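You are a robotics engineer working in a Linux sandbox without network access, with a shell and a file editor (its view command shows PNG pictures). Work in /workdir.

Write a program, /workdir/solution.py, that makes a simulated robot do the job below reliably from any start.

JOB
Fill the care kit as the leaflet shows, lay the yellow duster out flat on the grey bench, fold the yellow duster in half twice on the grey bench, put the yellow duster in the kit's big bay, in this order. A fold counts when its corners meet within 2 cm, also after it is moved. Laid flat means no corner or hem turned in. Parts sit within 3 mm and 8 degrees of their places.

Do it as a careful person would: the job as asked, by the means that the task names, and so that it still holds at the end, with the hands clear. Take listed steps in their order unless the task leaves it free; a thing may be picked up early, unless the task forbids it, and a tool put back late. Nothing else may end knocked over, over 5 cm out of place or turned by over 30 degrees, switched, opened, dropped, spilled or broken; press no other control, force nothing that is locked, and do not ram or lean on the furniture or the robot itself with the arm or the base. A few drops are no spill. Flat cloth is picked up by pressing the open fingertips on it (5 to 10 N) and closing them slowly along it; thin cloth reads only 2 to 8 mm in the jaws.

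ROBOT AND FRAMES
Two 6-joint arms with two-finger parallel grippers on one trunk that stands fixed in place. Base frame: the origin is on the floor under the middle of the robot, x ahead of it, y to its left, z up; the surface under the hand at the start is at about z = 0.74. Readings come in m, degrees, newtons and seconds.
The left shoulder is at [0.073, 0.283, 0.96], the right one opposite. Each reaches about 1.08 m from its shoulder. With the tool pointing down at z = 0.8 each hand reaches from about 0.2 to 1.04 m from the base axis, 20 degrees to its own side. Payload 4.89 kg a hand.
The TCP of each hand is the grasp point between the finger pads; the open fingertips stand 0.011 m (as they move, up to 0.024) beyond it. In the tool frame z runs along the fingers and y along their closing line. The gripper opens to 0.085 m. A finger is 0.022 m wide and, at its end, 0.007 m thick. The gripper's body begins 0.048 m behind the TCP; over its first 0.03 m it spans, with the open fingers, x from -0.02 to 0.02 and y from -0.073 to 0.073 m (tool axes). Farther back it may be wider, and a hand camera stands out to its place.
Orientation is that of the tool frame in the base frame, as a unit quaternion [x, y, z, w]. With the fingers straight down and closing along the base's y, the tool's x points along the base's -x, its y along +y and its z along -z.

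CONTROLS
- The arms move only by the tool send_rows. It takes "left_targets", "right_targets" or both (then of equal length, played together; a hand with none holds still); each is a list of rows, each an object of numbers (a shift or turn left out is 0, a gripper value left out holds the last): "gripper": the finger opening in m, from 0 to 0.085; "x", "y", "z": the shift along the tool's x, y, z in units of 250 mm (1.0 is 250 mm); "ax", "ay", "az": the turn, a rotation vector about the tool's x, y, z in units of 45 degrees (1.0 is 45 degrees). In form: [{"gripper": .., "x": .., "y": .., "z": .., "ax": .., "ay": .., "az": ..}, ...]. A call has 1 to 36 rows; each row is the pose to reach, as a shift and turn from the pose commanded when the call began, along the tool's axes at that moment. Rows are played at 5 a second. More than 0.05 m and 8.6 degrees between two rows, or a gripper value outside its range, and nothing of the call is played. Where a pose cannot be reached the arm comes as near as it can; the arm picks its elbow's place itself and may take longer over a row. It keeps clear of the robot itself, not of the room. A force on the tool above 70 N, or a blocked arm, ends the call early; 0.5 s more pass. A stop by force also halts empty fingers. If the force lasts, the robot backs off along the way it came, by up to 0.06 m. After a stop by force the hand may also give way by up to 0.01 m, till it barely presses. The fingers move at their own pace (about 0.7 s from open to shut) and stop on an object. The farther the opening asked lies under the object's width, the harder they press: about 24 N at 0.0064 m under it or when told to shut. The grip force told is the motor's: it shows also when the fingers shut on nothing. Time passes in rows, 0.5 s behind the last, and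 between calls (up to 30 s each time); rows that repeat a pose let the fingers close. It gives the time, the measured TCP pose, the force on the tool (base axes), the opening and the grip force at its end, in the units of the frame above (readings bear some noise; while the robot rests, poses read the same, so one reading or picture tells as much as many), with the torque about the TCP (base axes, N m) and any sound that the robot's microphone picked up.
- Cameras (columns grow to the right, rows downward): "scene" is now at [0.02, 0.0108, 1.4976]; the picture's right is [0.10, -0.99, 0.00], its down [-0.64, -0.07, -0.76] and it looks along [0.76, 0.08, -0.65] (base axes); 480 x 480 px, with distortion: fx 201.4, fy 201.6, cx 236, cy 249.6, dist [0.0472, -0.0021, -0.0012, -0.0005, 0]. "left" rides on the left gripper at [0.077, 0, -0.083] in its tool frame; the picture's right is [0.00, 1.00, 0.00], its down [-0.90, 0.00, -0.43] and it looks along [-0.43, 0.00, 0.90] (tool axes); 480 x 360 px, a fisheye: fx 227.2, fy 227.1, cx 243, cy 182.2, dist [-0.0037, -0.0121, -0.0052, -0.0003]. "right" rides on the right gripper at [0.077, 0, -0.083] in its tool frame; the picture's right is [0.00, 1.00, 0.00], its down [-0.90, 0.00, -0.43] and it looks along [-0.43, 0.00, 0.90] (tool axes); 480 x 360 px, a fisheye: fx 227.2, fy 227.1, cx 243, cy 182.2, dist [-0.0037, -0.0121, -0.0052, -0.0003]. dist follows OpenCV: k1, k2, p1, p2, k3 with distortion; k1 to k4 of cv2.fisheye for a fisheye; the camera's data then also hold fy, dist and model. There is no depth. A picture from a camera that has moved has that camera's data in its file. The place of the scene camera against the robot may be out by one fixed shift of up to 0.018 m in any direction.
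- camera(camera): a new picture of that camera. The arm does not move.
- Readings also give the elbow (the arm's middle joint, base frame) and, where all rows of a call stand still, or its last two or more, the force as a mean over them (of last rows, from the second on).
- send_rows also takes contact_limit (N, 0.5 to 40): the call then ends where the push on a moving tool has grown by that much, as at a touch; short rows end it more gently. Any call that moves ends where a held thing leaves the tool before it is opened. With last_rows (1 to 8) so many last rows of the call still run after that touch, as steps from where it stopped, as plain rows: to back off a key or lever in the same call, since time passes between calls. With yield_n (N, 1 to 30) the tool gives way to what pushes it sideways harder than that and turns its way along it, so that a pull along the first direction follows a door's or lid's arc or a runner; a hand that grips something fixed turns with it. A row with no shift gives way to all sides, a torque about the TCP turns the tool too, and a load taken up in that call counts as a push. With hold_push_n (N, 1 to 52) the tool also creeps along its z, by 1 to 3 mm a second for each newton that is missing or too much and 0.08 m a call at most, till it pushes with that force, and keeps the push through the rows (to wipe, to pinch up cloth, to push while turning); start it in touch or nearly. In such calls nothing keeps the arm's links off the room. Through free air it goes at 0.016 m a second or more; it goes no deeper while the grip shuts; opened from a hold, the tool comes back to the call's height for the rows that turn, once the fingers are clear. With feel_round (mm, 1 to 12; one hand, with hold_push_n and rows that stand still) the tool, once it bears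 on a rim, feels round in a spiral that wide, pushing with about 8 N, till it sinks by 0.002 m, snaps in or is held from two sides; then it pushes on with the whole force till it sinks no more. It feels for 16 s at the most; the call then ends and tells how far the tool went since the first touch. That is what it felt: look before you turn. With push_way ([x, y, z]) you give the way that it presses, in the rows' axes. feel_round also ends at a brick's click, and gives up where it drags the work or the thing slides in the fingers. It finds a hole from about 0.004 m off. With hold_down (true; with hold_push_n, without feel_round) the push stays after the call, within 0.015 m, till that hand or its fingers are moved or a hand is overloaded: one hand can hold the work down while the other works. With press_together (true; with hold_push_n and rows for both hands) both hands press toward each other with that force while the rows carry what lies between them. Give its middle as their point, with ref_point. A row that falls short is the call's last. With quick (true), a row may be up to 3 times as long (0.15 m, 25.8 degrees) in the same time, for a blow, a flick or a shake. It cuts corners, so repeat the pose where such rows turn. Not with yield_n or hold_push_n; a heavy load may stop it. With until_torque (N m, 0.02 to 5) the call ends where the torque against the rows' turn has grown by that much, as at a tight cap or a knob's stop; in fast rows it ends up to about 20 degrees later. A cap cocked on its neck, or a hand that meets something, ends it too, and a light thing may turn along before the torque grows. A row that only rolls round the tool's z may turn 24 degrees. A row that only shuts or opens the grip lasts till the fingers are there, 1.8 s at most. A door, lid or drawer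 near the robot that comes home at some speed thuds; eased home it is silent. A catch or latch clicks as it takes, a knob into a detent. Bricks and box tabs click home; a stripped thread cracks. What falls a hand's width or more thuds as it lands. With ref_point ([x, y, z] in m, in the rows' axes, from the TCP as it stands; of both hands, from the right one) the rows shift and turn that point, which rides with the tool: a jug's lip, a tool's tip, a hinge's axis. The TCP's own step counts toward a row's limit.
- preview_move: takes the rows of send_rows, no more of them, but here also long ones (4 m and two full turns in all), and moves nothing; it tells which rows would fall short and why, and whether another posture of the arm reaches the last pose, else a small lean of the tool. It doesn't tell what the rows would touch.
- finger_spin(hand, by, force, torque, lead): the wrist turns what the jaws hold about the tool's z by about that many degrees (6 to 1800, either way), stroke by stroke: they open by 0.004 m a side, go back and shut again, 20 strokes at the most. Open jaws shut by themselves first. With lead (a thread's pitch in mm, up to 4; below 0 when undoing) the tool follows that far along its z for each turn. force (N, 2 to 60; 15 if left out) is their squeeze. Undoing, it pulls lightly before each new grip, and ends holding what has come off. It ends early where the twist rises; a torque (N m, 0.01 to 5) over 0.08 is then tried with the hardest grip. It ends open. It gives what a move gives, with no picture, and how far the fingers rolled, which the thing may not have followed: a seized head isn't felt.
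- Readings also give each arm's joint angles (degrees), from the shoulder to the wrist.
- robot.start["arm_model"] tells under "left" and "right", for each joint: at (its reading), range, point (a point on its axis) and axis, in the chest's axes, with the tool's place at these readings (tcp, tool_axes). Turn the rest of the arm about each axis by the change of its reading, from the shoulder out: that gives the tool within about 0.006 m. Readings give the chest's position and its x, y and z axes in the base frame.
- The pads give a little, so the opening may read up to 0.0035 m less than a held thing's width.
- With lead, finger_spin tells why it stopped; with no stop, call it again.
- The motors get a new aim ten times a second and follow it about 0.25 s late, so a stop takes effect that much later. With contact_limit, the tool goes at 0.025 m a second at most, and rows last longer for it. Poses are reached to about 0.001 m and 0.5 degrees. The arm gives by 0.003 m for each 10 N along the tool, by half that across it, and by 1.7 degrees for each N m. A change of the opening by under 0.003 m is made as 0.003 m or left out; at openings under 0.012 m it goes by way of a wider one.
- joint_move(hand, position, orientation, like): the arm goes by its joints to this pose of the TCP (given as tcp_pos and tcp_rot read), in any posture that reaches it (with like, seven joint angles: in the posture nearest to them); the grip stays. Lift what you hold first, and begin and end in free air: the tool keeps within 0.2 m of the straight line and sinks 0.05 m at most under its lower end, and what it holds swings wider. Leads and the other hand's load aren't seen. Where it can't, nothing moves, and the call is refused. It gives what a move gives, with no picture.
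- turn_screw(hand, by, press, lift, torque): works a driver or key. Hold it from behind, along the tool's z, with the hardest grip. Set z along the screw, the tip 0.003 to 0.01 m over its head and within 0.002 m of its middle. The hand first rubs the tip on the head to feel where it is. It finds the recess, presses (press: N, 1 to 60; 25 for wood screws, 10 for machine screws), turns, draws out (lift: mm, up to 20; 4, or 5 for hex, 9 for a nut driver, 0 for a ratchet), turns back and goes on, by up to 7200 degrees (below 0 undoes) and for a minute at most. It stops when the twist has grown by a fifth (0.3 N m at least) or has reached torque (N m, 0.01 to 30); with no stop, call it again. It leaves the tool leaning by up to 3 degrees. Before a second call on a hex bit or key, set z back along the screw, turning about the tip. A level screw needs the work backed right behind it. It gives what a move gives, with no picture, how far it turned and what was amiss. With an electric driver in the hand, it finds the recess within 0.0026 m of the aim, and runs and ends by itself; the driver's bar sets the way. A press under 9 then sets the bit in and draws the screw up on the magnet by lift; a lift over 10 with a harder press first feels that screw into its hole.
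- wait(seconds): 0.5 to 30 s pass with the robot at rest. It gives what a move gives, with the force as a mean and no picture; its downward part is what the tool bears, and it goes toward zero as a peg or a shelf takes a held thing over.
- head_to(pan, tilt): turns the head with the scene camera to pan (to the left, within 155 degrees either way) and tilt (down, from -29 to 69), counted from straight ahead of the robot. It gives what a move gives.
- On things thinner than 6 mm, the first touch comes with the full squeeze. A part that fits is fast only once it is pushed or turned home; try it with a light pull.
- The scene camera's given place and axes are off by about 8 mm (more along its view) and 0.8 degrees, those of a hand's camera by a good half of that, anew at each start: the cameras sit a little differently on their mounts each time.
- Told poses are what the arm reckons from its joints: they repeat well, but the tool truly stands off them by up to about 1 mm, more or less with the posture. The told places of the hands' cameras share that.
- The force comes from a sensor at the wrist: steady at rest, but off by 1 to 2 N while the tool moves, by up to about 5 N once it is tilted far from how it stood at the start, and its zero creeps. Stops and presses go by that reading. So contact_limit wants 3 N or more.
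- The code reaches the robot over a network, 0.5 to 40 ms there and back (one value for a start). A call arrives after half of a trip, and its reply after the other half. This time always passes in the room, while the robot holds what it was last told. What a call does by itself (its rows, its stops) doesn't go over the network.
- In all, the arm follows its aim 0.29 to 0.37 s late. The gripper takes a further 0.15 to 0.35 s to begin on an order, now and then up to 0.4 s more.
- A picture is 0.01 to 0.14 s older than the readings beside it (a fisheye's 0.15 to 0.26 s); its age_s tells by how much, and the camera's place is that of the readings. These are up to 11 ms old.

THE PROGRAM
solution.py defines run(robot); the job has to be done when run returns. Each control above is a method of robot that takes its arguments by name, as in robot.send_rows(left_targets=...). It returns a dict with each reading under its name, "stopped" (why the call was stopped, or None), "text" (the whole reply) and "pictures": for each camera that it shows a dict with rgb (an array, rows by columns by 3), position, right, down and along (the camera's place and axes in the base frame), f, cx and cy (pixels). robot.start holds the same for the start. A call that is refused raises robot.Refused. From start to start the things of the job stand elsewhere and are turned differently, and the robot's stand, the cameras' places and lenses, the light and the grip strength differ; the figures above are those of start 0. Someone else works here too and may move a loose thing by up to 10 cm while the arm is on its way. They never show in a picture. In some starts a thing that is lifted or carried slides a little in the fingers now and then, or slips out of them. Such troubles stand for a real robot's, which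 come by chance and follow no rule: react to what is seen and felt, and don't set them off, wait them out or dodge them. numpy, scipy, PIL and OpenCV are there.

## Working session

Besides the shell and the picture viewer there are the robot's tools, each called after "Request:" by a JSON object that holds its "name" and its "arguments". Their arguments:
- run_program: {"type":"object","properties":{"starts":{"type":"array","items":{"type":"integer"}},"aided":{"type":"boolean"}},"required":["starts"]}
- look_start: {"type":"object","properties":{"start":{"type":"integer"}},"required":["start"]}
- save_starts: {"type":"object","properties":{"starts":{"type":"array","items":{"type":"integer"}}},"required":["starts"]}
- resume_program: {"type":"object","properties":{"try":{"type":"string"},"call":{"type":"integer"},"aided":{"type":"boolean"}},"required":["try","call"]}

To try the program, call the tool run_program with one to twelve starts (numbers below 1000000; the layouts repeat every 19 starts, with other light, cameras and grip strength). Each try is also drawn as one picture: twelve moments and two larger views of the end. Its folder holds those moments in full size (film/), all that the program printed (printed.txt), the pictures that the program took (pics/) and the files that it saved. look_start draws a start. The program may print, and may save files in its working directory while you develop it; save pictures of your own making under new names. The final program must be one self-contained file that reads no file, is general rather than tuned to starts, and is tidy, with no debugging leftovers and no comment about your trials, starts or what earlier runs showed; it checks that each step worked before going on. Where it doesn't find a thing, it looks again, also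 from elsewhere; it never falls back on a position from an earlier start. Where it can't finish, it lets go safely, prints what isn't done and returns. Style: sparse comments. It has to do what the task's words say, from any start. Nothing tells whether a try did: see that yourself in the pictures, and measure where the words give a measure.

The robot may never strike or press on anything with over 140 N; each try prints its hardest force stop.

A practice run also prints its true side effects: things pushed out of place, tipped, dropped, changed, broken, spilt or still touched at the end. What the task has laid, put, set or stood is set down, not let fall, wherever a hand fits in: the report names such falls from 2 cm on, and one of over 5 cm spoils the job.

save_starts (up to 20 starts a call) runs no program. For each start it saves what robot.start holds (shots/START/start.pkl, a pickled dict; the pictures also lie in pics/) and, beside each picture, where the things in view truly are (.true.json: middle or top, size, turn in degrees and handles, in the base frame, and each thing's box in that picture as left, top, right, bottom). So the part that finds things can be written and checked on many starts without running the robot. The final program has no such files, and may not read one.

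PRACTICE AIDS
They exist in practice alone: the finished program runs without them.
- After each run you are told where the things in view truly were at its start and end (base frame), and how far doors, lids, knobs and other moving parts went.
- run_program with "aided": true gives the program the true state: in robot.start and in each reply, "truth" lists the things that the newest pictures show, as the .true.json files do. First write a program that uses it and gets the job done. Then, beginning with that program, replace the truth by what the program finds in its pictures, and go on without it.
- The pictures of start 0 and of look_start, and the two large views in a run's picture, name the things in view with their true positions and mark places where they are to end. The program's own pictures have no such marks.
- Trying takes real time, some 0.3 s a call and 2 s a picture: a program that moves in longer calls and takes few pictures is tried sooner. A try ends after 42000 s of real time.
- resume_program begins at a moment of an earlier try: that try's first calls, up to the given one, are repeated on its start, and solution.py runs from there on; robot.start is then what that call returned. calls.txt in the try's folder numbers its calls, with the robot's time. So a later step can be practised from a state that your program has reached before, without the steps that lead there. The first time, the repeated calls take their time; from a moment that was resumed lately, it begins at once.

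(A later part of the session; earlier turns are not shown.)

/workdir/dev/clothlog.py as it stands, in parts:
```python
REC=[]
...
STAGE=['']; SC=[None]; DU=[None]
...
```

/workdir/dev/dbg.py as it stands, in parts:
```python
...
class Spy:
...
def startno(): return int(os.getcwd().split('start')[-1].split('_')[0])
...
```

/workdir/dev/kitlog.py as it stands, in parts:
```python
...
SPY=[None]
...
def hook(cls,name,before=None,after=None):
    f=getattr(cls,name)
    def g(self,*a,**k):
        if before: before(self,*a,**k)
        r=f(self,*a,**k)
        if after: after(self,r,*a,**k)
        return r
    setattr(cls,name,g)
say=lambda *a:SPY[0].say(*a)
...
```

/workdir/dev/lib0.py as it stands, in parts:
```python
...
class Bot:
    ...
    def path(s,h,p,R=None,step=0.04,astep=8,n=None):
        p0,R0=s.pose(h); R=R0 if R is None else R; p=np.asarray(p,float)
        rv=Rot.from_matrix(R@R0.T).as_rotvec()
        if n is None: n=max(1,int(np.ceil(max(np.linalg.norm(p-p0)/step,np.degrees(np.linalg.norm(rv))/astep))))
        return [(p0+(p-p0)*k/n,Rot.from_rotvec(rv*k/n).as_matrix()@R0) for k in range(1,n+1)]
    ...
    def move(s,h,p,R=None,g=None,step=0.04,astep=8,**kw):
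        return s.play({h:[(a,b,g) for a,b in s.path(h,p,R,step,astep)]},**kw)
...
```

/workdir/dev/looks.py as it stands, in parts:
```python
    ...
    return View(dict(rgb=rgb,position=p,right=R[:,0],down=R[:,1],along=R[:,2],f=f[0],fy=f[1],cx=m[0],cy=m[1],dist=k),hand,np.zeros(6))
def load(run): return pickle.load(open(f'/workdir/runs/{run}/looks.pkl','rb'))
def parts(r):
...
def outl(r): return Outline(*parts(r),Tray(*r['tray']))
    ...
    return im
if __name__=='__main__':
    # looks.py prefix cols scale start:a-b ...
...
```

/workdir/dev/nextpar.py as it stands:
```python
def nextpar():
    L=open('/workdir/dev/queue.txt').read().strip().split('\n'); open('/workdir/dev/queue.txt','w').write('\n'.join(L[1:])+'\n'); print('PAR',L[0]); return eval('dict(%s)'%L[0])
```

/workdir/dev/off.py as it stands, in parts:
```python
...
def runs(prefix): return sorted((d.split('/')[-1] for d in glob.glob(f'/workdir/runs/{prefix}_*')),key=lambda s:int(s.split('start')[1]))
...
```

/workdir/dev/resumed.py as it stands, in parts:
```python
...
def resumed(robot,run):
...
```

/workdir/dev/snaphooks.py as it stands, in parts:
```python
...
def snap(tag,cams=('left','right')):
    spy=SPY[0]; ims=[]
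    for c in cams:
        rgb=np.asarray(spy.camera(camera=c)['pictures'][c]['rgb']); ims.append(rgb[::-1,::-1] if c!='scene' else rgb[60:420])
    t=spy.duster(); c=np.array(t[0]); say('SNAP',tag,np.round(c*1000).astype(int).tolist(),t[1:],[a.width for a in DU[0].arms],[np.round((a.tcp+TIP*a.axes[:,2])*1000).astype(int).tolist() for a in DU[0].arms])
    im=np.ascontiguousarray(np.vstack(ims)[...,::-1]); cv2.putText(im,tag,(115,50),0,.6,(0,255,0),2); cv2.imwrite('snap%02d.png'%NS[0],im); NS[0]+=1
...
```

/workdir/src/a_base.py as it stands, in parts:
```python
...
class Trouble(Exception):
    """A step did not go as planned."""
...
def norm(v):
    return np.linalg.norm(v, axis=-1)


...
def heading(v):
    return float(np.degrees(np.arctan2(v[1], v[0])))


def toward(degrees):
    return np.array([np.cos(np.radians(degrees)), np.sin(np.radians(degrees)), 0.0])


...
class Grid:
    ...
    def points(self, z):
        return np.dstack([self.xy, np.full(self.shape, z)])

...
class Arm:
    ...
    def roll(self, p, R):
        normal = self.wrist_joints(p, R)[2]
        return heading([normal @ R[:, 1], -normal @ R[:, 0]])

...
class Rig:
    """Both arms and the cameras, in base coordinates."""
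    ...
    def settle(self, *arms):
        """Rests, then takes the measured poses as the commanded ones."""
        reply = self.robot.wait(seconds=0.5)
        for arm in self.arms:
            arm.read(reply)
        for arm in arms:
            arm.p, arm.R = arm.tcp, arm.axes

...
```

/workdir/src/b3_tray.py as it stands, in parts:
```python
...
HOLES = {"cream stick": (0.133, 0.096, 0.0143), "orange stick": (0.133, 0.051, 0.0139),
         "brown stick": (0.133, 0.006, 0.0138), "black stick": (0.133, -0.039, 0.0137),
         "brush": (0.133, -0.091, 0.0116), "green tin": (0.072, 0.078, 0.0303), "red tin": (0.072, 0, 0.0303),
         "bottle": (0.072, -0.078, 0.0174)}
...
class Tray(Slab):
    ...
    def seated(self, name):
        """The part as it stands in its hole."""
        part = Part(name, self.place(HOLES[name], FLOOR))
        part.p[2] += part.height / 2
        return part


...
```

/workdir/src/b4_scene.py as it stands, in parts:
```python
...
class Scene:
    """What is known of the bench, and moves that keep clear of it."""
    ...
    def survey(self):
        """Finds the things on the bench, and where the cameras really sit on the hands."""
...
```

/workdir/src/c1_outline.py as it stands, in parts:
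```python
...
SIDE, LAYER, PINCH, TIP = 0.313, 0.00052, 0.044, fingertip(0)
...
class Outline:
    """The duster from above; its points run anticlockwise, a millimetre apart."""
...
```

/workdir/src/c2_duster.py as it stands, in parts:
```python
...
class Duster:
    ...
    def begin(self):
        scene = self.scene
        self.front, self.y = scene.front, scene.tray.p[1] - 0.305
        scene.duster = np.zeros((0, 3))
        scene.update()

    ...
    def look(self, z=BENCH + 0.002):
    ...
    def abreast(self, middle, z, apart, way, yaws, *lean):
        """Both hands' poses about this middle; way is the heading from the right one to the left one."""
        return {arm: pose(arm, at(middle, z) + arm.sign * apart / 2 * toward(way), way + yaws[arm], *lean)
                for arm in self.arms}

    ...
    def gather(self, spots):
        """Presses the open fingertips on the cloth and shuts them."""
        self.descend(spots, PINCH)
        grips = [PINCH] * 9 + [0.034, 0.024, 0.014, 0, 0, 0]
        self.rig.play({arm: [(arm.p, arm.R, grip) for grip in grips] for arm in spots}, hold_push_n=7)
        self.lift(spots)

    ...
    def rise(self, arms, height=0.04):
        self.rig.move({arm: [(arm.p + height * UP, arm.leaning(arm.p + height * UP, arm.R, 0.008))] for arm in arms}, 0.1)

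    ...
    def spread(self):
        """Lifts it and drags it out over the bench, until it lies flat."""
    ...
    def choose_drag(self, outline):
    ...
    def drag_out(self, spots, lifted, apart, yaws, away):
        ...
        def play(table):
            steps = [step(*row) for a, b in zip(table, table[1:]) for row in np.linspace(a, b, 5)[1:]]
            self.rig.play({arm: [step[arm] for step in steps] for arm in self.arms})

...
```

View /workdir/dev/a.png

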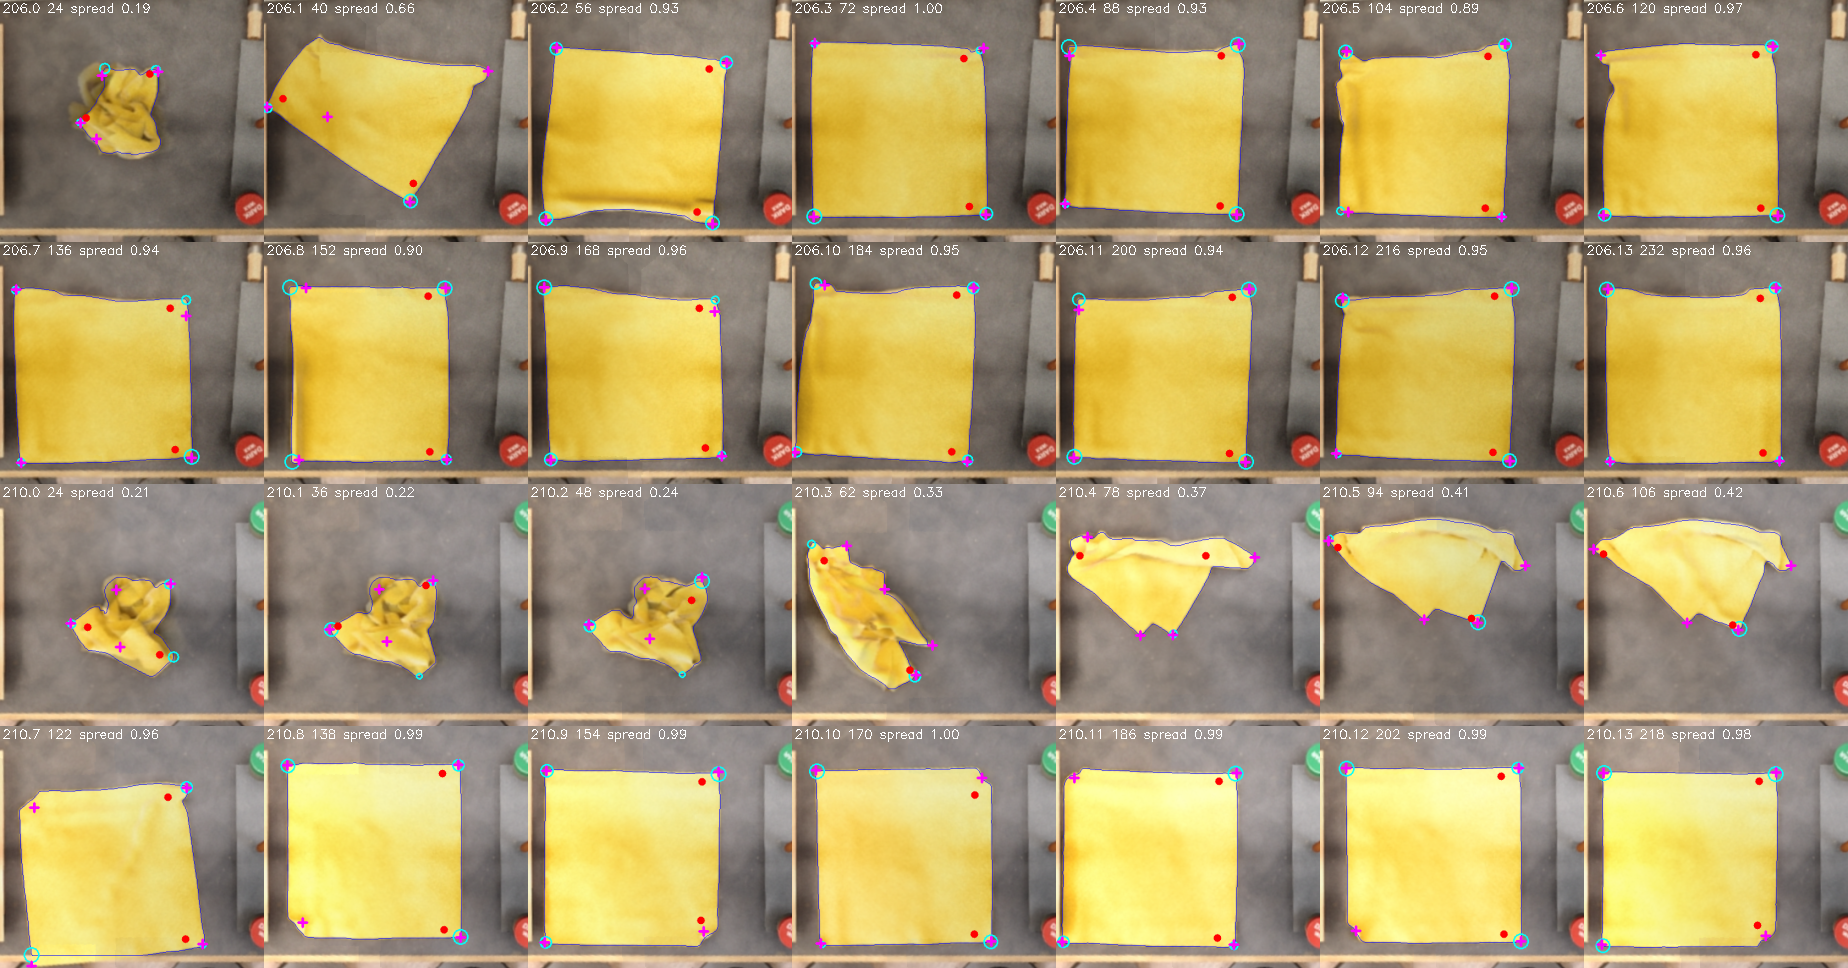

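```bash
cd /workdir && cat dev/mk.sh dev/resumed.py dev/exp28.py dev/snaphooks.py dev/dbg.py dev/nextpar.py; cat dev/queue.txt; cut -c1-200 runs/087_start206/log.txt | sed -n 24,60p; grep -n "camera" runs/087_start206/calls.txt | sed -n 11,24p
```

```text
#!/bin/bash
# dev build: sources + logging hooks + experiment
cd /workdir; (cat src/*.py; echo; echo "import sys; sys.path.insert(0,'/workdir/dev')"; for f in "$@"; do cat dev/$f; done) > solution.py; python3 -m py_compile solution.py && python3 -m pyflakes solution.py 2>/dev/null | grep -v "may be undefined\|unable to detect" | head
import re
def resumed(robot,run):
    spy=SPY[0]=Spy(robot); rig=Rig(spy); sc=Scene(rig)
    l=[l for l in open(f'/workdir/runs/{run}/log.txt') if ' front ' in l][0]
    v=[np.array([float(x) for x in re.split(r'[, ]+',m.strip()) if x]) for m in re.findall(r'\[([-\d., ]+)\]',l)]
    sc.front=float(re.search(r'front (\S+)',l)[1]); sc.tray=Tray(v[0],0); sc.end=v[0][1]+.315
    sc.leaflet=Leaflet(v[1],float(re.search(r'leaflet \[.*?\] (\S+)',l)[1])); sc.board=Board([v[0][0],v[0][1]-.645],0)
    rig.left.mount[:]=v[-2]/1000; rig.right.mount[:]=v[-1]/1000; rig.left.parked=at([.42,min(.5,sc.end-.2)],1.02),down()
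    sc.parts={n:sc.tray.seated(n) for n in HOLES}
    for a in rig.arms: a.grip=round(a.width,3) if a.width>.015 else 0
    d=Duster(sc); d.begin(); return d
from nextpar import nextpar
@quiet
def run(robot):
    global SCOOP,LEAN,LOW
    P=nextpar(); d=resumed(robot,P['run']); STAGE[0]='fold'
    LEAN=P.get('lean'); LOW=P.get('low',.746)
    if 't' in P: SCOOP=np.array(P['t'])
    h=d.holds
    def holds(l):
        r=h(l)
        if not r: snap('missed')
        return r
    d.holds=holds; ck=d.check
    def check(*a):
        try: ck(*a)
        except Trouble as t: say('CHECK FAILS',t)
    d.check=check
    if not P.get('packet'):
        o=d.look(BENCH+.004); t=np.array(SPY[0].duster()[0]); d.loose=1 if t[:,1].mean()>o.middle[1] else -1
        d.turn_round(d.fold_again(o))
    d.stow(); say('ALL DONE')
NS=[0]
def snap(tag,cams=('left','right')):
    spy=SPY[0]; ims=[]
    for c in cams:
        rgb=np.asarray(spy.camera(camera=c)['pictures'][c]['rgb']); ims.append(rgb[::-1,::-1] if c!='scene' else rgb[60:420])
    t=spy.duster(); c=np.array(t[0]); say('SNAP',tag,np.round(c*1000).astype(int).tolist(),t[1:],[a.width for a in DU[0].arms],[np.round((a.tcp+TIP*a.axes[:,2])*1000).astype(int).tolist() for a in DU[0].arms])
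    im=np.ascontiguousarray(np.vstack(ims)[...,::-1]); cv2.putText(im,tag,(115,50),0,.6,(0,255,0),2); cv2.imwrite('snap%02d.png'%NS[0],im); NS[0]+=1
hook(Duster,'scoop',after=lambda s,r,*o:snap('scooped'))
hook(Duster,'slip_off',before=lambda s,*a:snap('laid'),after=lambda s,*a:snap('freed'))
import os,time,pickle,numpy as np,cv2
import sys,traceback
VERB=True
def quiet(f):
    def run(robot):
        sys.stdout=open('log.txt','w',buffering=1)
        try: f(robot)
        except Exception: traceback.print_exc(file=sys.stdout)
        sys.stdout=sys.__stdout__
    return run
np.set_printoptions(precision=4,suppress=True,linewidth=200)
class Spy:
    def __init__(s,robot):
        s._r=robot; s.start=robot.start; s.Refused=robot.Refused; s.T={}; s.n=0; s.t=robot.start.get('time',0); s.t0=time.time(); s._up(robot.start); s.log=[]
    def _up(s,r):
        for t in r.get('truth') or []: s.T[t['name']]=t
    def __getattr__(s,k):
        f=getattr(s._r,k)
        def g(**kw):
            r=f(**kw); s.n+=1; s.t=r.get('time',s.t); s.reply=r
            if k=='camera':
                s._up(r); c=kw['camera']; s.log.append((s.n,c,r.get('truth'),getattr(s,'last',s.start).get(c+'_gripper_width')))
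                pickle.dump(s.log,open('truthlog.pkl','wb'))
            else: s.last=r
            import re
            tx=' | '.join(l for l in r['text'].split('\n') if l.strip() and not re.match(r"(time|left_|right_|chest|head pan|(left|right) joints allow)",l))
            tx=re.sub(r'[^|]*as much as was asked[^|]*','',tx).strip(' |')
            if r.get('stopped') and not tx and VERB: tx='stop '+r['stopped'][:60]+str([r[a+'_tcp_pos'] for a in('left','right') if a+'_targets' in kw])
            if k!='camera' and tx: print(f'   [{s.n}] {k}:',tx[:330])
            return r
        return g
    def say(s,*a): print(f'[{s.n} {s.t:.0f}s {time.time()-s.t0:.0f}r]',*a,flush=True)
    def duster(s):
        d=s.T.get('yellow duster')
        return (d['own_corners'],d['lies_open'],d['top_z']) if d else None
def startno(): return int(os.getcwd().split('start')[-1].split('_')[0])
def draw(name,view,grid,o=None,pts=(),z=0.743,true=None):
    im=np.ascontiguousarray(view.sample(view.rgb,grid.points(z)))
    px=lambda p:tuple(int(v) for v in ((np.asarray(p[:2])-grid.low)/grid.cell)[::-1])
    if o is not None: cv2.polylines(im,[np.array([px(c) for c in o.corners])],True,(0,0,255),1)
    for p,c in zip(pts,[(255,0,0),(0,160,0)]*4): cv2.circle(im,px(p),9,c,2)
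    for p in (true if true is not None else []): cv2.drawMarker(im,px(p),(255,0,255),cv2.MARKER_CROSS,10,2)
    cv2.imwrite(name,im[::-1,::-1,::-1])
def nextpar():
    L=open('/workdir/dev/queue.txt').read().strip().split('\n'); open('/workdir/dev/queue.txt','w').write('\n'.join(L[1:])+'\n'); print('PAR',L[0]); return eval('dict(%s)'%L[0])

[59 162s 361r]   pinch z [0.7659 0.7652] [0.0024, 0.0024] [[-0.2, 0.4, 6.4], [-0.4, -0.5, 6.4]]
   [62] send_rows: stop stopped in row 1 (left hand): the force on the tool changed [[0.4681, 0.0649, 1.1328], [0.4638, -0.2048, 1.133]]
[67 182s 438r]   release apart 0.258 [0.0024, 0.0024]
[68 187s 457r]   pinch z [0.7637 0.7632] [0.0441, 0.0444] [[-1.8, -0.5, 5.0], [-1.0, 0.5, 3.2]]
[72 195s 465r] LOOK spread area 1.01 open 1.0 whole 1 sides [319.3, 305.6, 315.4, 322.2] flaw [0] true [307.2, 315.0, 313.0, 302.1, 434.9, 439.8] top 0.758 
[72 195s 465r] DRAG away True apart 0.269 [0, 0] ['yaw 2 lean 0', 'yaw 2 lean 0']
[75 212s 506r]   pinch z [0.7661 0.7655] [0.0077, 0.0024] [[0.0, 0.2, 6.8], [-0.5, -0.4, 6.7]]
   [78] send_rows: stop stopped in row 1 (right hand): the force on the tool changed[[0.4662, 0.0676, 1.1345], [0.4655, -0.2114, 1.133]]
[83 232s 570r]   release apart 0.266 [0.0024, 0.0024]
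[84 237s 589r]   pinch z [0.7642 0.7633] [0.0441, 0.0444] [[-1.5, -1.3, 3.0], [-0.8, 0.5, 3.4]]
[88 245s 598r] LOOK spread area 0.96 open 0.93 whole 1 sides [316.8, 295.9, 318.1, 292.1] flaw [0] true [270.1, 312.6, 310.0, 308.7, 419.4, 429.6] top 0.757 
[88 245s 598r] DRAG away True apart 0.274 [0, 0] ['yaw -0 lean 0', 'yaw -0 lean 0']
[91 263s 637r]   pinch z [0.7666 0.7657] [0.0038, 0.0028] [[0.4, 0.5, 6.7], [-0.4, -0.5, 6.8]]
   [94] send_rows: stop stopped in row 1 (right hand): the force on the tool changed[[0.4659, 0.0732, 1.1311], [0.4669, -0.2129, 1.1327]]
[99 283s 710r]   release apart 0.271 [0.0024, 0.0028]
[100 288s 727r]   pinch z [0.7643 0.7632] [0.0448, 0.0441] [[-1.5, -1.4, 4.5], [-0.8, 0.0, 3.3]]
[104 296s 735r] LOOK spread area 0.91 open 0.89 whole 1 sides [297.8, 308.0, 312.3, 274.6] flaw [0] true [279.1, 314.1, 288.3, 292.0, 417.4, 412.5] top 0.76 
[104 296s 736r] DRAG away True apart 0.276 [0, 0] ['yaw -1 lean 0', 'yaw -1 lean 0']
[107 313s 777r]   pinch z [0.7667 0.7653] [0.0059, 0.0024] [[-0.0, -0.3, 6.8], [-0.1, -0.6, 6.8]]
   [110] send_rows: stop stopped in row 1 (left hand): the force on the tool changed [[0.4665, 0.0715, 1.1323], [0.4652, -0.2119, 1.1336]]
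[115 333s 845r]   release apart 0.273 [0.0024, 0.0024]
[116 338s 861r]   pinch z [0.7637 0.7634] [0.0444, 0.0444] [[-0.9, -1.1, 3.9], [-0.8, 0.6, 3.5]]
[120 346s 869r] LOOK spread area 0.99 open 0.97 whole 1 sides [327.1, 314.8, 298.5, 309.5] flaw [0] true [307.1, 313.4, 291.0, 317.0, 434.7, 434.2] top 0.756 
[120 346s 870r] DRAG away True apart 0.279 [0, 0] ['yaw 2 lean 0', 'yaw 2 lean 0']
[123 364s 917r]   pinch z [0.766  0.7659] [0.0024, 0.0028] [[0.5, -0.4, 6.7], [-0.7, -0.5, 6.9]]
   [126] send_rows: stop stopped in row 1 (right hand): the force on the tool changed[[0.4664, 0.072, 1.1317], [0.4659, -0.2173, 1.1329]]
[131 384s 988r]   release apart 0.276 [0.0024, 0.0028]
[132 389s 1004r]   pinch z [0.7636 0.7636] [0.0441, 0.0444] [[-1.4, -1.6, 4.6], [-0.9, 0.5, 3.2]]
[136 397s 1012r] LOOK spread area 0.98 open 0.94 whole 1 sides [316.5, 279.4, 322.1, 321.2] flaw [0] true [312.6, 314.1, 310.1, 258.2, 401.6, 441.3] top 0.758 
[136 397s 1012r] DRAG away True apart 0.257 [0, 0] ['yaw 2 lean 0', 'yaw 2 lean 0']
[139 414s 1047r]   pinch z [0.7668 0.7658] [0.0063, 0.0028] [[-0.8, -0.5, 6.7], [-0.6, -0.5, 6.8]]
   [142] send_rows: stop stopped in row 1 (left hand): the force on the tool changed [[0.4665, 0.059, 1.1327], [0.4663, -0.2011, 1.1327]]
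[147 433s 1103r]   release apart 0.254 [0.0046, 0.0028]
[148 438s 1116r]   pinch z [0.7643 0.7633] [0.0444, 0.0444] [[-1.7, -3.7, 4.9], [-0.9, 2.7, 2.9]]
[152 446s 1124r] LOOK spread area 0.92 open 0.9 whole 1 sides [285.3, 314.5, 285.3, 319.5] flaw [0] true [312.3, 269.0, 311.0, 254.0, 402.8, 410.6] top 0.756 
[152 446s 1124r] DRAG away True apart 0.283 [0, 0] ['yaw 1 lean 0', 'yaw 1 lean 0']
[155 459s 1140r]   pinch z [0.7658 0.7655] [0.0024, 0.0024] [[-0.0, -0.1, 6.4], [-0.4, -0.5, 6.4]]
23:23 52.1 s camera
24:24 52.1 s camera
39:39 100.4 s camera
40:40 100.5 s camera
55:55 149.1 s camera
56:56 149.2 s camera
71:71 195.0 s camera
72:72 195.1 s camera
87:87 245.1 s camera
88:88 245.1 s camera
103:103 295.9 s camera
104:104 296.0 s camera
119:119 346.5 s camera
120:120 346.5 s camera
```

```bash
cd /workdir && cat > dev/exp34.py <<'E'
from nextpar import nextpar
@quiet
def run(robot):
    P=nextpar(); d=resumed(robot,P['run']); STAGE[0]='spread'; d.last=toward(0)
    f=d.follow
    def follow(route,*a,**k):
        if len(route)==3 and P.get('snap'):
            for s in route: f([s],0.13,2); snap('f')
        else:
            f(route,*a,**k)
            if len(route)==1 and P.get('snap'): snap('f')
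    d.follow=follow
    if P.get('snap'):
        hook(Duster,'lift',before=lambda s,*a:snap('shut'))
        hook(Duster,'rise',before=lambda s,*a:snap('smoothed'))
    for k in range(P.get('n',1)):
        d.drag_out(*d.choose_drag(d.look()))
    d.look()
E
echo "run='087_start206',snap=1" > dev/queue.txt; bash dev/mk.sh kitlog.py clothlog.py snaphooks.py resumed.py exp34.py; cat dev/zs.py
```

```text
import sys,glob,cv2,numpy as np
# zoomed sheet of snaps: run cam(0/1) cols
fs=sorted(glob.glob(f'/workdir/runs/{sys.argv[1]}/snap*.png')); k=int(sys.argv[2]); cols=int(sys.argv[3])
if sys.argv[4:]: fs=[fs[int(i)] for i in sys.argv[4:]]
ims=[]
for f in fs:
    im=cv2.imread(f); c=cv2.resize(im[360*k+30:360*k+230,150:330],None,fx=2,fy=2,interpolation=cv2.INTER_CUBIC); cv2.putText(c,f[-6:-4],(5,20),0,.6,(0,255,0),2); ims.append(c)
while len(ims)%cols: ims.append(ims[0]*0)
cv2.imwrite('/workdir/dev/a.png',np.vstack([np.hstack(ims[i:i+cols]) for i in range(0,len(ims),cols)]))
```

Request:
{"name": "resume_program", "arguments": {"try": "087_start206", "call": 120, "aided": true}}

```text
start 206: the program ran to its end; ended at 400 s after 43 calls; force stops 0; side effects: none; picture: runs/088_start206/film.png
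truly, at the start (base frame, m): green wax tin middle [0.596, -0.483, 0.766], turned -116.0 degrees; red wax tin middle [0.458, -0.332, 0.766], turned 123.0 degrees; oil bottle middle [0.714, -0.4, 0.79], turned 72.0 degrees; cream filler stick middle [0.484, -0.467, 0.783], turned -94.0 degrees; orange filler stick middle [0.508, -0.415, 0.783], turned -94.0 degrees; brown filler stick middle [0.598, -0.351, 0.783], turned -94.0 degrees; black filler stick middle [0.583, -0.412, 0.783], turned -94.0 degrees; round wax brush middle [0.789, -0.343, 0.753], turned -94.0 degrees; yellow duster middle [0.611, -0.104, 0.762], its own corners [[0.687, -0.066, 0.741], [0.695, -0.168, 0.749], [0.573, -0.056, 0.77], [0.602, -0.027, 0.741]], 19% lying open; grey bench top [0.745, -0.09, 0.74], turned -90.0 degrees; kit's big bay top [0.544, 0.235, 0.746], turned -90.0 degrees; polish parts board middle [0.593, -0.413, 0.744], turned -94.0 degrees; care kit tray middle [0.605, 0.235, 0.751], turned -90.0 degrees; care kit leaflet middle [0.926, -0.045, 0.873], turned -87.0 degrees
truly, at the end (base frame, m): green wax tin middle [0.596, -0.483, 0.766], turned -116.0 degrees; red wax tin middle [0.458, -0.332, 0.766], turned 123.0 degrees; oil bottle middle [0.714, -0.4, 0.79], turned 72.0 degrees; cream filler stick middle [0.484, -0.467, 0.783], turned -94.0 degrees; orange filler stick middle [0.508, -0.415, 0.783], turned -94.0 degrees; brown filler stick middle [0.598, -0.351, 0.783], turned -94.0 degrees; black filler stick middle [0.583, -0.412, 0.783], turned -94.0 degrees; round wax brush middle [0.789, -0.343, 0.753], turned -94.0 degrees; yellow duster middle [0.587, -0.066, 0.741], its own corners [[0.745, -0.225, 0.741], [0.745, 0.091, 0.741], [0.431, 0.088,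 0.741], [0.429, -0.221, 0.741]], 100% lying open; grey bench top [0.745, -0.09, 0.74], turned -90.0 degrees; kit's big bay top [0.544, 0.235, 0.746], turned -90.0 degrees; care kit tray middle [0.605, 0.235, 0.751], turned -90.0 degrees; polish parts board middle [0.593, -0.413, 0.744], turned -94.0 degrees; care kit leaflet middle [0.926, -0.045, 0.873], turned -87.0 degrees
```

```bash
cd /workdir && cut -c1-220 runs/088_start206/log.txt; python3 dev/zs.py 088_start206 0 4
```

```text
PAR run='087_start206',snap=1
[3 349s 3r] LOOK spread area 0.99 open 0.97 whole 1 sides [325.9, 314.6, 298.4, 309.4] flaw [0] true [307.1, 313.4, 291.0, 317.0, 434.7, 434.2] top 0.756 
[3 349s 3r] DRAG away True apart 0.278 [0, 0] ['yaw 2 lean 0', 'yaw 2 lean 0']
[7 356s 11r] SNAP f [[433, -233, 742], [744, -222, 741], [725, 89, 741], [434, 84, 741]] (0.98, 0.756) [0.0437, 0.0444] [[724, -192, 745], [448, -202, 746]]
[8 361s 24r]   pinch z [0.766  0.7653] [0.0024, 0.0024] [[-0.2, -0.7, 6.4], [-0.2, -0.4, 6.9]]
[10 361s 25r] SNAP shut [[432, -215, 740], [745, -207, 741], [734, 71, 741], [429, 64, 741]] (0.91, 0.757) [0.0024, 0.0024] [[724, -192, 741], [448, -202, 741]]
[14 364s 37r] SNAP f [[431, -208, 803], [747, -194, 800], [734, 48, 741], [429, 39, 741]] (0.8, 0.833) [0.0024, 0.0024] [[726, -192, 815], [447, -203, 817]]
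[17 367s 47r] SNAP f [[431, -208, 906], [748, -196, 906], [739, -45, 741], [434, -52, 741]] (0.51, 0.937) [0.0024, 0.0024] [[726, -193, 920], [447, -203, 920]]
[20 371s 66r] SNAP f [[470, -225, 1096], [466, 91, 1093], [477, 85, 841], [481, -219, 842]] (0.08, 1.126) [0.0024, 0.0024] [[464, 68, 1109], [465, -210, 1110]]
   [21] send_rows: stop stopped in row 1 (left hand): the force on the tool changed [[0.4646, 0.0712, 1.134], [0.4654, -0.2124, 1.1349]]
[27 380s 98r] SNAP f [[386, -219, 842], [380, 88, 839], [379, 89, 586], [398, -216, 587]] (0.09, 0.87) [0.0024, 0.0024] [[379, 67, 855], [381, -207, 855]]
[30 382s 108r] SNAP f [[510, -220, 786], [507, 88, 783], [395, 86, 598], [400, -220, 599]] (0.42, 0.815) [0.0024, 0.0024] [[505, 67, 799], [505, -208, 800]]
[33 385s 118r] SNAP f [[690, -221, 759], [686, 87, 756], [421, 86, 741], [420, -226, 741]] (0.88, 0.788) [0.0024, 0.0024] [[684, 66, 772], [685, -209, 772]]
[36 386s 125r] SNAP f [[690, -220, 741], [689, 88, 741], [421, 86, 741], [420, -226, 741]] (0.89, 0.766) [0.0024, 0.0024] [[675, 67, 745], [675, -208, 745]]
[36 386s 125r]   release apart 0.275 [0.0024, 0.0024]
[37 392s 141r]   pinch z [0.7638 0.7632] [0.0444, 0.0444] [[-1.3, -3.0, 4.1], [-1.6, 1.8, 5.5]]
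[39 392s 142r] SNAP smoothed [[746, -226, 741], [745, 94, 741], [431, 88, 741], [429, -221, 741]] (1.0, 0.746) [0.0444, 0.0444] [[712, 73, 739], [712, -213, 739]]
[43 400s 150r] LOOK spread area 1.04 open 1.0 whole 1 sides [315.3, 317.4, 324.1, 321.4] flaw [1] true [316.0, 314.0, 309.0, 316.0, 443.4, 444.1] top 0.746 
```

View /workdir/dev/a.png

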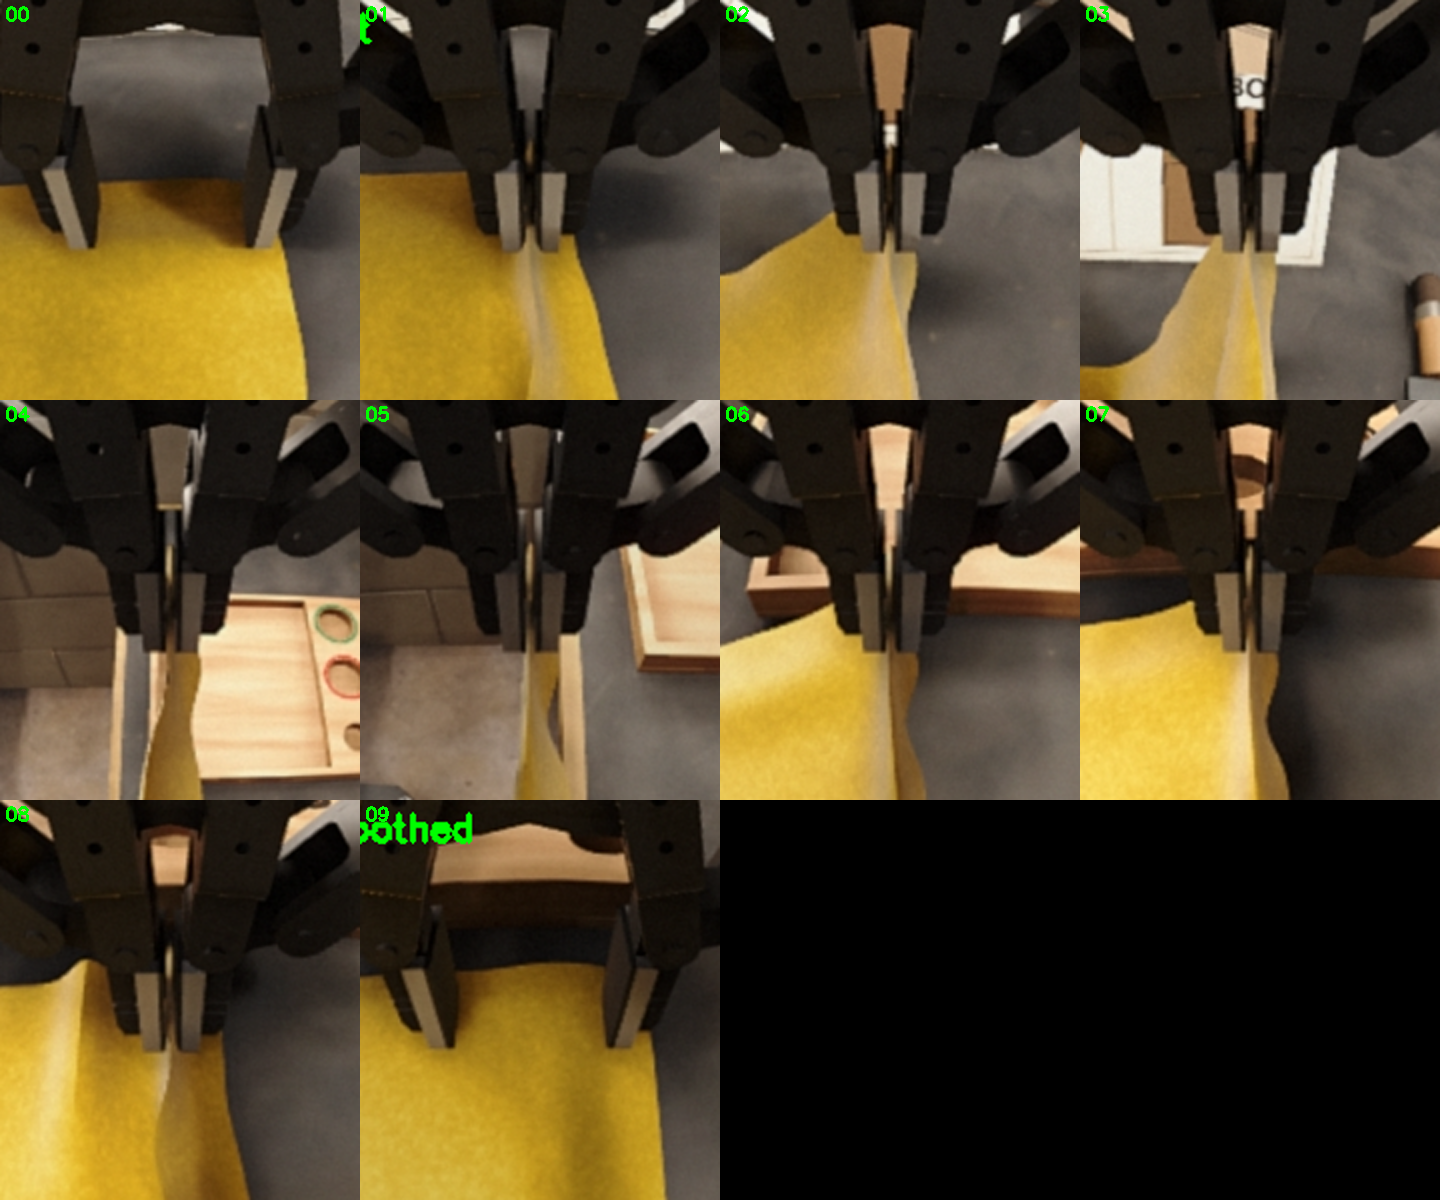

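```bash
cd /workdir/dev && cat > t15.py <<'E'
from looks import *
import os
def kinds(o,c):
    corners,hull=o.corners(),cv2.convexHull(np.float32(o.points[:,:2]))
    P=o.points[::3]; de=np.array([cv2.pointPolygonTest(hull,p[:2].tolist(),True) for p in P]); out=[]
    if not o.whole: out.append('notwhole')
    if de.max()>.0065:
        v=P[de.argmax()]-o.middle; out.append('dent%s%d'%('FLNR'[int(round(heading(v)/90))%4],de.max()*1e3))
    s=norm(np.roll(corners,-1,0)-corners)
    out+=['short%s%d'%('NRFL'[k],s[k]*1e3) for k in range(4) if s[k]<.305]
    bl,be=(norm(o.points-e[:,None]).min(1) for e in (corners,o.quad))
    out+=['ear%s%d'%(['NL','NR','FR','FL'][k],be[k]*1e3) for k in range(4) if bl[k]>.009 or be[k]>.014]
    return '+'.join(out) or 'FLAT'
if __name__=='__main__':
  for pre in sys.argv[1:]:
    for run in runs(pre):
        if not os.path.exists(f'/workdir/runs/{run}/looks.pkl'): continue
        out=[]
        for r in load(run):
            if r['stage']!='spread': continue
            try: o=outl(r)
            except Trouble: out.append('?'); continue
            out.append('%.1f'%o.area if o.area<.88 else kinds(o,r['true']))
        print(run[-7:],' '.join(out).replace('0.','.'))
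E
python3 t15.py 060 080 087
```

```text
tart100 .2 .6 .8 FLAT
tart101 .2 .5 .5 .6 .4 .7 dentN19+shortR288+shortF302+shortL277+earFR22 dentR14+shortN297+shortF303+earFL21 dentR8+shortR294+shortF303+earFR24 dentF28+earFL8 .8 FLAT
tart102 .2 .2 .7 notwhole+dentN14+shortN276+shortR277+earNR22+earFR15 FLAT
tart103 .2 .4 .9 .8 FLAT
tart104 .2 .6 .8 FLAT
tart105 .2 .4 .4 .4 .4 .4 .5 .6 FLAT
tart106 .2 .8 shortR303+shortL302 FLAT
tart107 .2 .5 .8 FLAT
tart108 .2 .2 .5 .6 dentL11+shortL288 FLAT
tart109 .2 .5 .9 dentF23+shortF293+shortL300 FLAT
tart110 .2 .7 .8 FLAT
tart111 .2 .6 notwhole+shortR281 FLAT
tart100 .2 .8 dentN12+shortL276+earNL17 dentF15+shortR283+earFR8 .9 FLAT
tart101 .2 .5 dentN19+shortF302 earFR17 dentF27+shortL278+earFL4 dentR22+shortR303+shortF290+earFR10 .9 FLAT
tart102 .2 .2 .7 dentN10+shortR300 dentF8+shortR266 .9 FLAT
tart103 .2 .4 .8 dentF16 dentL12+shortL284 dentR9+shortR289 FLAT
tart104 .2 .6 .7 dentR7+shortF288 FLAT
tart105 .2 .2 .5 .7 shortL296 FLAT
tart106 .2 .6 .8 dentF8+shortR286 shortF286+shortL294+earFL23 FLAT
tart107 .2 .6 dentR6+shortR291 FLAT
tart108 .2 .4 .7 .9 dentF6+shortL298 FLAT
tart109 .2 .5 .4 .5 .5 .3 .5 .6 .8 dentN7 dentF20+shortR299+earFR9 dentL15+shortR291+shortF292+shortL294 dentF33+shortF294+shortL299 FLAT
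tart110 .2 .7 .7 .9 FLAT
tart111 .2 .6 FLAT
tart200 .2 .3 .6 shortN277+shortF280 FLAT
tart201 .2 .7 FLAT
tart202 .2 .6 .5 .6 .2 .5 .8 dentF25 FLAT
tart203 .2 .9 shortF291+earFL24 dentF22 FLAT
tart204 .2 .5 .5 FLAT
tart205 .2 .7 .7 dentN17 earFL15 earNL13 earNR11 FLAT
tart206 .2 .7 dentN22+shortR296 shortR299 dentF14+shortL293+earFR7 dentF19+shortN299+shortL285 dentL24+shortL302 dentF13+shortR286 shortN284+shortF284 dentF8+shortR285 dentF17+shortF290 dentF9+shortL286 dentF6+shortL281 dentF18
tart207 .2 .2 .2 .4 .5 .6 shortR301 notwhole+dentL7 dentF19+shortL300 dentL8+shortL294 dentF14 FLAT
tart208 .2 .5 .7 FLAT
tart209 .2 .5 .5 shortF286 FLAT
tart210 .2 .2 .2 .3 .4 .4 .4 notwhole+dentR10+shortR301+shortF298+shortL283+earFL23 shortN304+earNL24 shortR304+earNR24 earFR21 earFL16 earNL22 earNR19
tart211 .2 .6 FLAT
```

```bash
cd /workdir && grep -n -A8 "def drag_route" runs/060_start100/solution.py; grep -n -A22 "def drag_out" runs/060_start100/solution.py; grep -n -A8 "def release" runs/060_start100/solution.py; grep -n -A8 "def gather" runs/060_start100/solution.py; for r in $(ls runs | cut -c1-3 | uniq | tail -32); do f=$(ls runs/${r}_*/solution.py | head -1); echo $r $(ls -d runs/${r}_* | wc -l) $(grep -c "def smooth" $f); done | tr '\n' ';'; cd dev; python3 t15.py 056 053 | cut -c1-260
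```

```text
1716:    def drag_route(self, apart, yaws, away):
1717-        y = self.y - max(apart / 2 - 0.138, 0)
1718-        steps = ([(0.06, 1.11), (-0.025, 1.11), (-0.025, 0.855), (0.1, 0.8), (0.28, 0.772), (0.27, 0.745)] if away else
1719-                 [(0.3, 1.075), (0.355, 1.035), (0.3, 0.985), (0.11, 0.8), (0.075, 0.772), (0.085, 0.745)])
1720-        return [self.abreast([self.front + x, y], z, apart, 90, yaws) for x, z in steps]
1721-
1722-    def choose_drag(self, outline):
1723-        for places, inward, hem in outline.pairs(self.last)[:12]:
1724-            plans = []
1739:    def drag_out(self, spots, lifted, apart, yaws, away):
1740-        self.gather(spots)
1741-        self.follow([*lifted, self.drag_route(apart, yaws, away)[0]], rest=3)
1742-        self.rig.move({arm: [(arm.p + [0, arm.sign * (0.44 - apart) / 2, 0],)] for arm in self.arms}, contact_limit=3)
1743-        self.rig.settle(*self.arms)
1744-        apart = max(norm(self.arms[0].p - self.arms[1].p) - 0.018, apart - 0.003)
1745-        self.rig.move({arm: [(None, None, 0)] for arm in self.arms})
1746-        if min(arm.width for arm in self.arms) < 0.001:
1747-            raise Trouble("it slipped out of the fingers")
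1748-        route = self.drag_route(apart, yaws, away)
1749-        self.follow(route[:2], 0.13, 4)
1750-        self.follow(route[2:-1], 0.13, 1)
1751-        self.follow(route[-1:], 0.05)
1752-        self.last = toward(0 if away else 180)
1753-        self.smooth(self.last)
1754-
1755-    def smooth(self, way):
1756-        """Opens the fingertips pressed on the pleats that they made, and strokes the corners outward."""
1757-        steps = [(0, 0, 0)] * 6 + [(grip / 2, 0, grip) for grip in np.arange(0.012, 0.045, 0.004)]
1758-        steps += [(0.022 + 0.015 * s, 0.006 * s, PINCH) for s in np.linspace(0, 1.2, 7).clip(0, 1)]
1759-        self.rig.play({arm: [(arm.p + ahead * way + [0, aside * arm.sign, 0], arm.R, grip) for ahead, aside, grip in steps]
1760-                       for arm in self.arms}, hold_push_n=4)
1761-        self.rise(self.arms)
1631:    def release(self, sweep=None):
1632-        arms = [arm for arm in self.arms if arm.grip == 0]
1633-        self.rig.move({arm: [(None, None, 0.04)] for arm in arms}, rest=1)
1634-        if sweep:
1635-            self.follow(sweep, 0.05)
1636-        self.rise(arms)
1637-
1638-    def slip_off(self, route):
1639-        """Opens the jaws while going on, so that the finger on the top layer does not push that back."""
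1617:    def gather(self, spots):
1618-        """Presses the open fingertips on the cloth and shuts them."""
1619-        self.descend(spots, PINCH)
1620-        grips = [PINCH] * 9 + [0.034, 0.024, 0.014, 0, 0, 0]
1621-        self.rig.play({arm: [(arm.p, arm.R, grip) for grip in grips] for arm in spots}, hold_push_n=7)
1622-        self.lift(spots)
1623-
1624-    def lift(self, spots):
1625-        self.rig.move({arm: [(arm.p + 0.012 * UP, None, 0)] for arm in spots}, 0.05, 1)
057 1 1;058 1 1;059 12 1;060 12 1;061 1 1;062 1 1;063 1 1;064 1 1;065 1 1;066 1 1;067 1 1;068 1 1;069 1 1;070 1 1;071 1 1;072 1 1;073 1 1;074 1 1;075 1 1;076 1 1;077 1 1;078 1 1;079 1 1;080 12 1;081 1 1;082 1 1;083 1 1;084 1 1;085 12 1;086 1 1;087 12 1;088 1 1;start17 .2 .5 dentN22+shortN297+shortL295 FLAT .2 .3 .6 dentL16+shortN304+shortR294+shortL290 FLAT
start39 .2 .2 .4 .5 .5 .3 .3 .3 .3 .5 .6 FLAT
start40 .2 .2 .2 .4 .5 .9 .8 dentF11+shortN278+shortF278 FLAT
start42 .2 .4 .7 dentF17 FLAT
start44 .2 .5 .5 .4 .3 .4 .4 .3 .5 .6 dentF11 .8 dentF15 FLAT
start46 .2 .4 .9 .8 dentL18+shortF301+earFL7 shortL300 dentL10+shortL300 dentL6 FLAT dentL12+shortL295 FLAT FLAT FLAT FLAT FLAT dentL11+shortL294
start47 .2 .7 .8 FLAT
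start48 .2 .5 .6 earNR14 dentF18 FLAT FLAT FLAT FLAT FLAT FLAT FLAT FLAT FLAT FLAT FLAT
start49 .2 .2 .2 .3 .5 .9 dentR9+shortF300 dentR8+shortF302
start51 .2 .8 FLAT
start52 .2 .3 .6 .7 dentF25+earFR3 FLAT
start56 .2 .5 notwhole+dentR16+shortN294 FLAT
_start2 .2 .2 .5 .7 dentL16+shortF302+shortL302 shortR288+shortL296 dentF13+shortR247+shortL298 shortR288+shortL298 dentF8+shortR263+shortL302 shortR304+earFR14 FLAT FLAT FLAT .5 FLAT
_start3 .2 .4 .6 dentR10+shortR296 FLAT
_start5 .2 .7 dentR10+shortR280+shortL287 FLAT
_start6 .2 .2 .5 dentF6+shortR286+shortF301+shortL288 shortF297+earFL14 dentL8+shortR270+shortL265+earNL17+earFR21 notwhole+dentR27+shortR271+shortF294+shortL304+earFR14+earFL17 shortR292+earFR20 dentF7+shortR291+earFR20 dentR11
_start7 .2 .4 .6 dentF14+shortR302+shortL302+earFL22 FLAT
start12 .2 .7 .8 FLAT
start15 .2 .6 notwhole+shortR276+shortF302+shortL274+earFR17 earFR12 FLAT
start16 .2 .6 .9 dentF13+shortL282 dentR6+shortR268+shortL277 FLAT
start19 .2 .5 .5 .6 FLAT
start25 .2 .6 .7 FLAT dentL9+shortL270+earFL17 FLAT shortL296 FLAT
start36 .2 .5 dentF11+shortF293+shortL299+earFL24 dentF15+shortR303 FLAT
```

```bash
cd /workdir && cat > dev/exp35.py <<'E'
VAR=dict(A=([(.1,.8,0),(.28,.772,0)],[(.27,.745,0)],.015,-.003),
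         B=([(.1,.815,0),(.305,.795,0)],[(.27,.745,0)],.025,-.003),
         C=([(.1,.81,-15),(.285,.785,-35)],[(.275,.753,-35),(.27,.745,0)],.015,-.003),
         D=([(.1,.815,-15),(.3,.79,-35)],[(.276,.753,-35),(.27,.745,0)],.02,.002))
V=['A']
def drag_route(self,apart,yaws,away):
    y=self.y-max(apart/2-.138,0); a,b,_,_=VAR[V[0]]
    steps=([(.06,1.11,0),(-.025,1.11,0),(-.025,.855,0)]+a+b if away else [(x,z,0) for x,z in [(0.3, 1.075), (0.355, 1.035), (0.3, 0.985), (0.11, 0.8), (0.075, 0.772), (0.085, 0.745)]])
    return [self.abreast([self.front+x,y],z,apart,90,yaws,l) for x,z,l in steps]
def drag_out(self, spots, lifted, apart, yaws, away):
    self.gather(spots); say('VAR',V[0]); REC[-1]['var']=V[0] if away else '-'
    self.follow([*lifted, self.drag_route(apart, yaws, away)[0]], rest=3)
    self.rig.move({arm: [(arm.p + [0, arm.sign * (0.44 - apart) / 2, 0],)] for arm in self.arms}, contact_limit=3)
    self.rig.settle(*self.arms)
    apart = max(norm(self.arms[0].p - self.arms[1].p) - 0.015, apart)+VAR[V[0]][3]
    self.rig.move({arm: [(None, None, 0)] for arm in self.arms})
    if min(arm.width for arm in self.arms) < 0.001: raise Trouble("it slipped out of the fingers")
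    route = self.drag_route(apart, yaws, away)
    self.follow(route[:2], 0.13, 4)
    self.follow(route[2:5], 0.13, 1)
    self.follow(route[5:], 0.05)
    way=self.last = toward(0 if away else 180)
    snap(V[0],('left',))
    steps = [(0, 0, 0)] * 6 + [(grip / 2, 0, grip) for grip in np.arange(0.012, 0.045, 0.004)]
    steps += [(0.022 + VAR[V[0]][2] * s, (0.0045-VAR[V[0]][3]/2) * s, PINCH) for s in np.linspace(0, 1.2, 7).clip(0, 1)]
    self.rig.play({arm: [(arm.p + ahead * way + [0, aside * arm.sign, 0], arm.R, grip) for ahead, aside, grip in steps] for arm in self.arms}, hold_push_n=4)
    self.rise(self.arms)
Duster.drag_route=drag_route; Duster.drag_out=drag_out
@quiet
def run(robot):
    spy=SPY[0]=Spy(robot); rig=Rig(spy); scene=Scene(rig); scene.survey()
    scene.parts={n:scene.tray.seated(n) for n in HOLES}
    d=Duster(scene); d.begin(); n=[startno()]; isf=Outline.is_flat; cnt=[0]; lk=d.look
    class Done(Exception): pass
    def look(*a):
        o=lk(*a); n[0]+=1; V[0]=sorted(VAR)[n[0]%len(VAR)]; cnt[0]+=o.area>.65
        if cnt[0]>12: raise Done
        o.is_flat=lambda c:False
        return o
    d.look=look
    for k in range(2):
        try: d.spread()
        except Trouble as t: say(t)
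        except Done: break
E
bash dev/mk.sh kitlog.py clothlog.py snaphooks.py exp35.py
```

```text
(no output)
```

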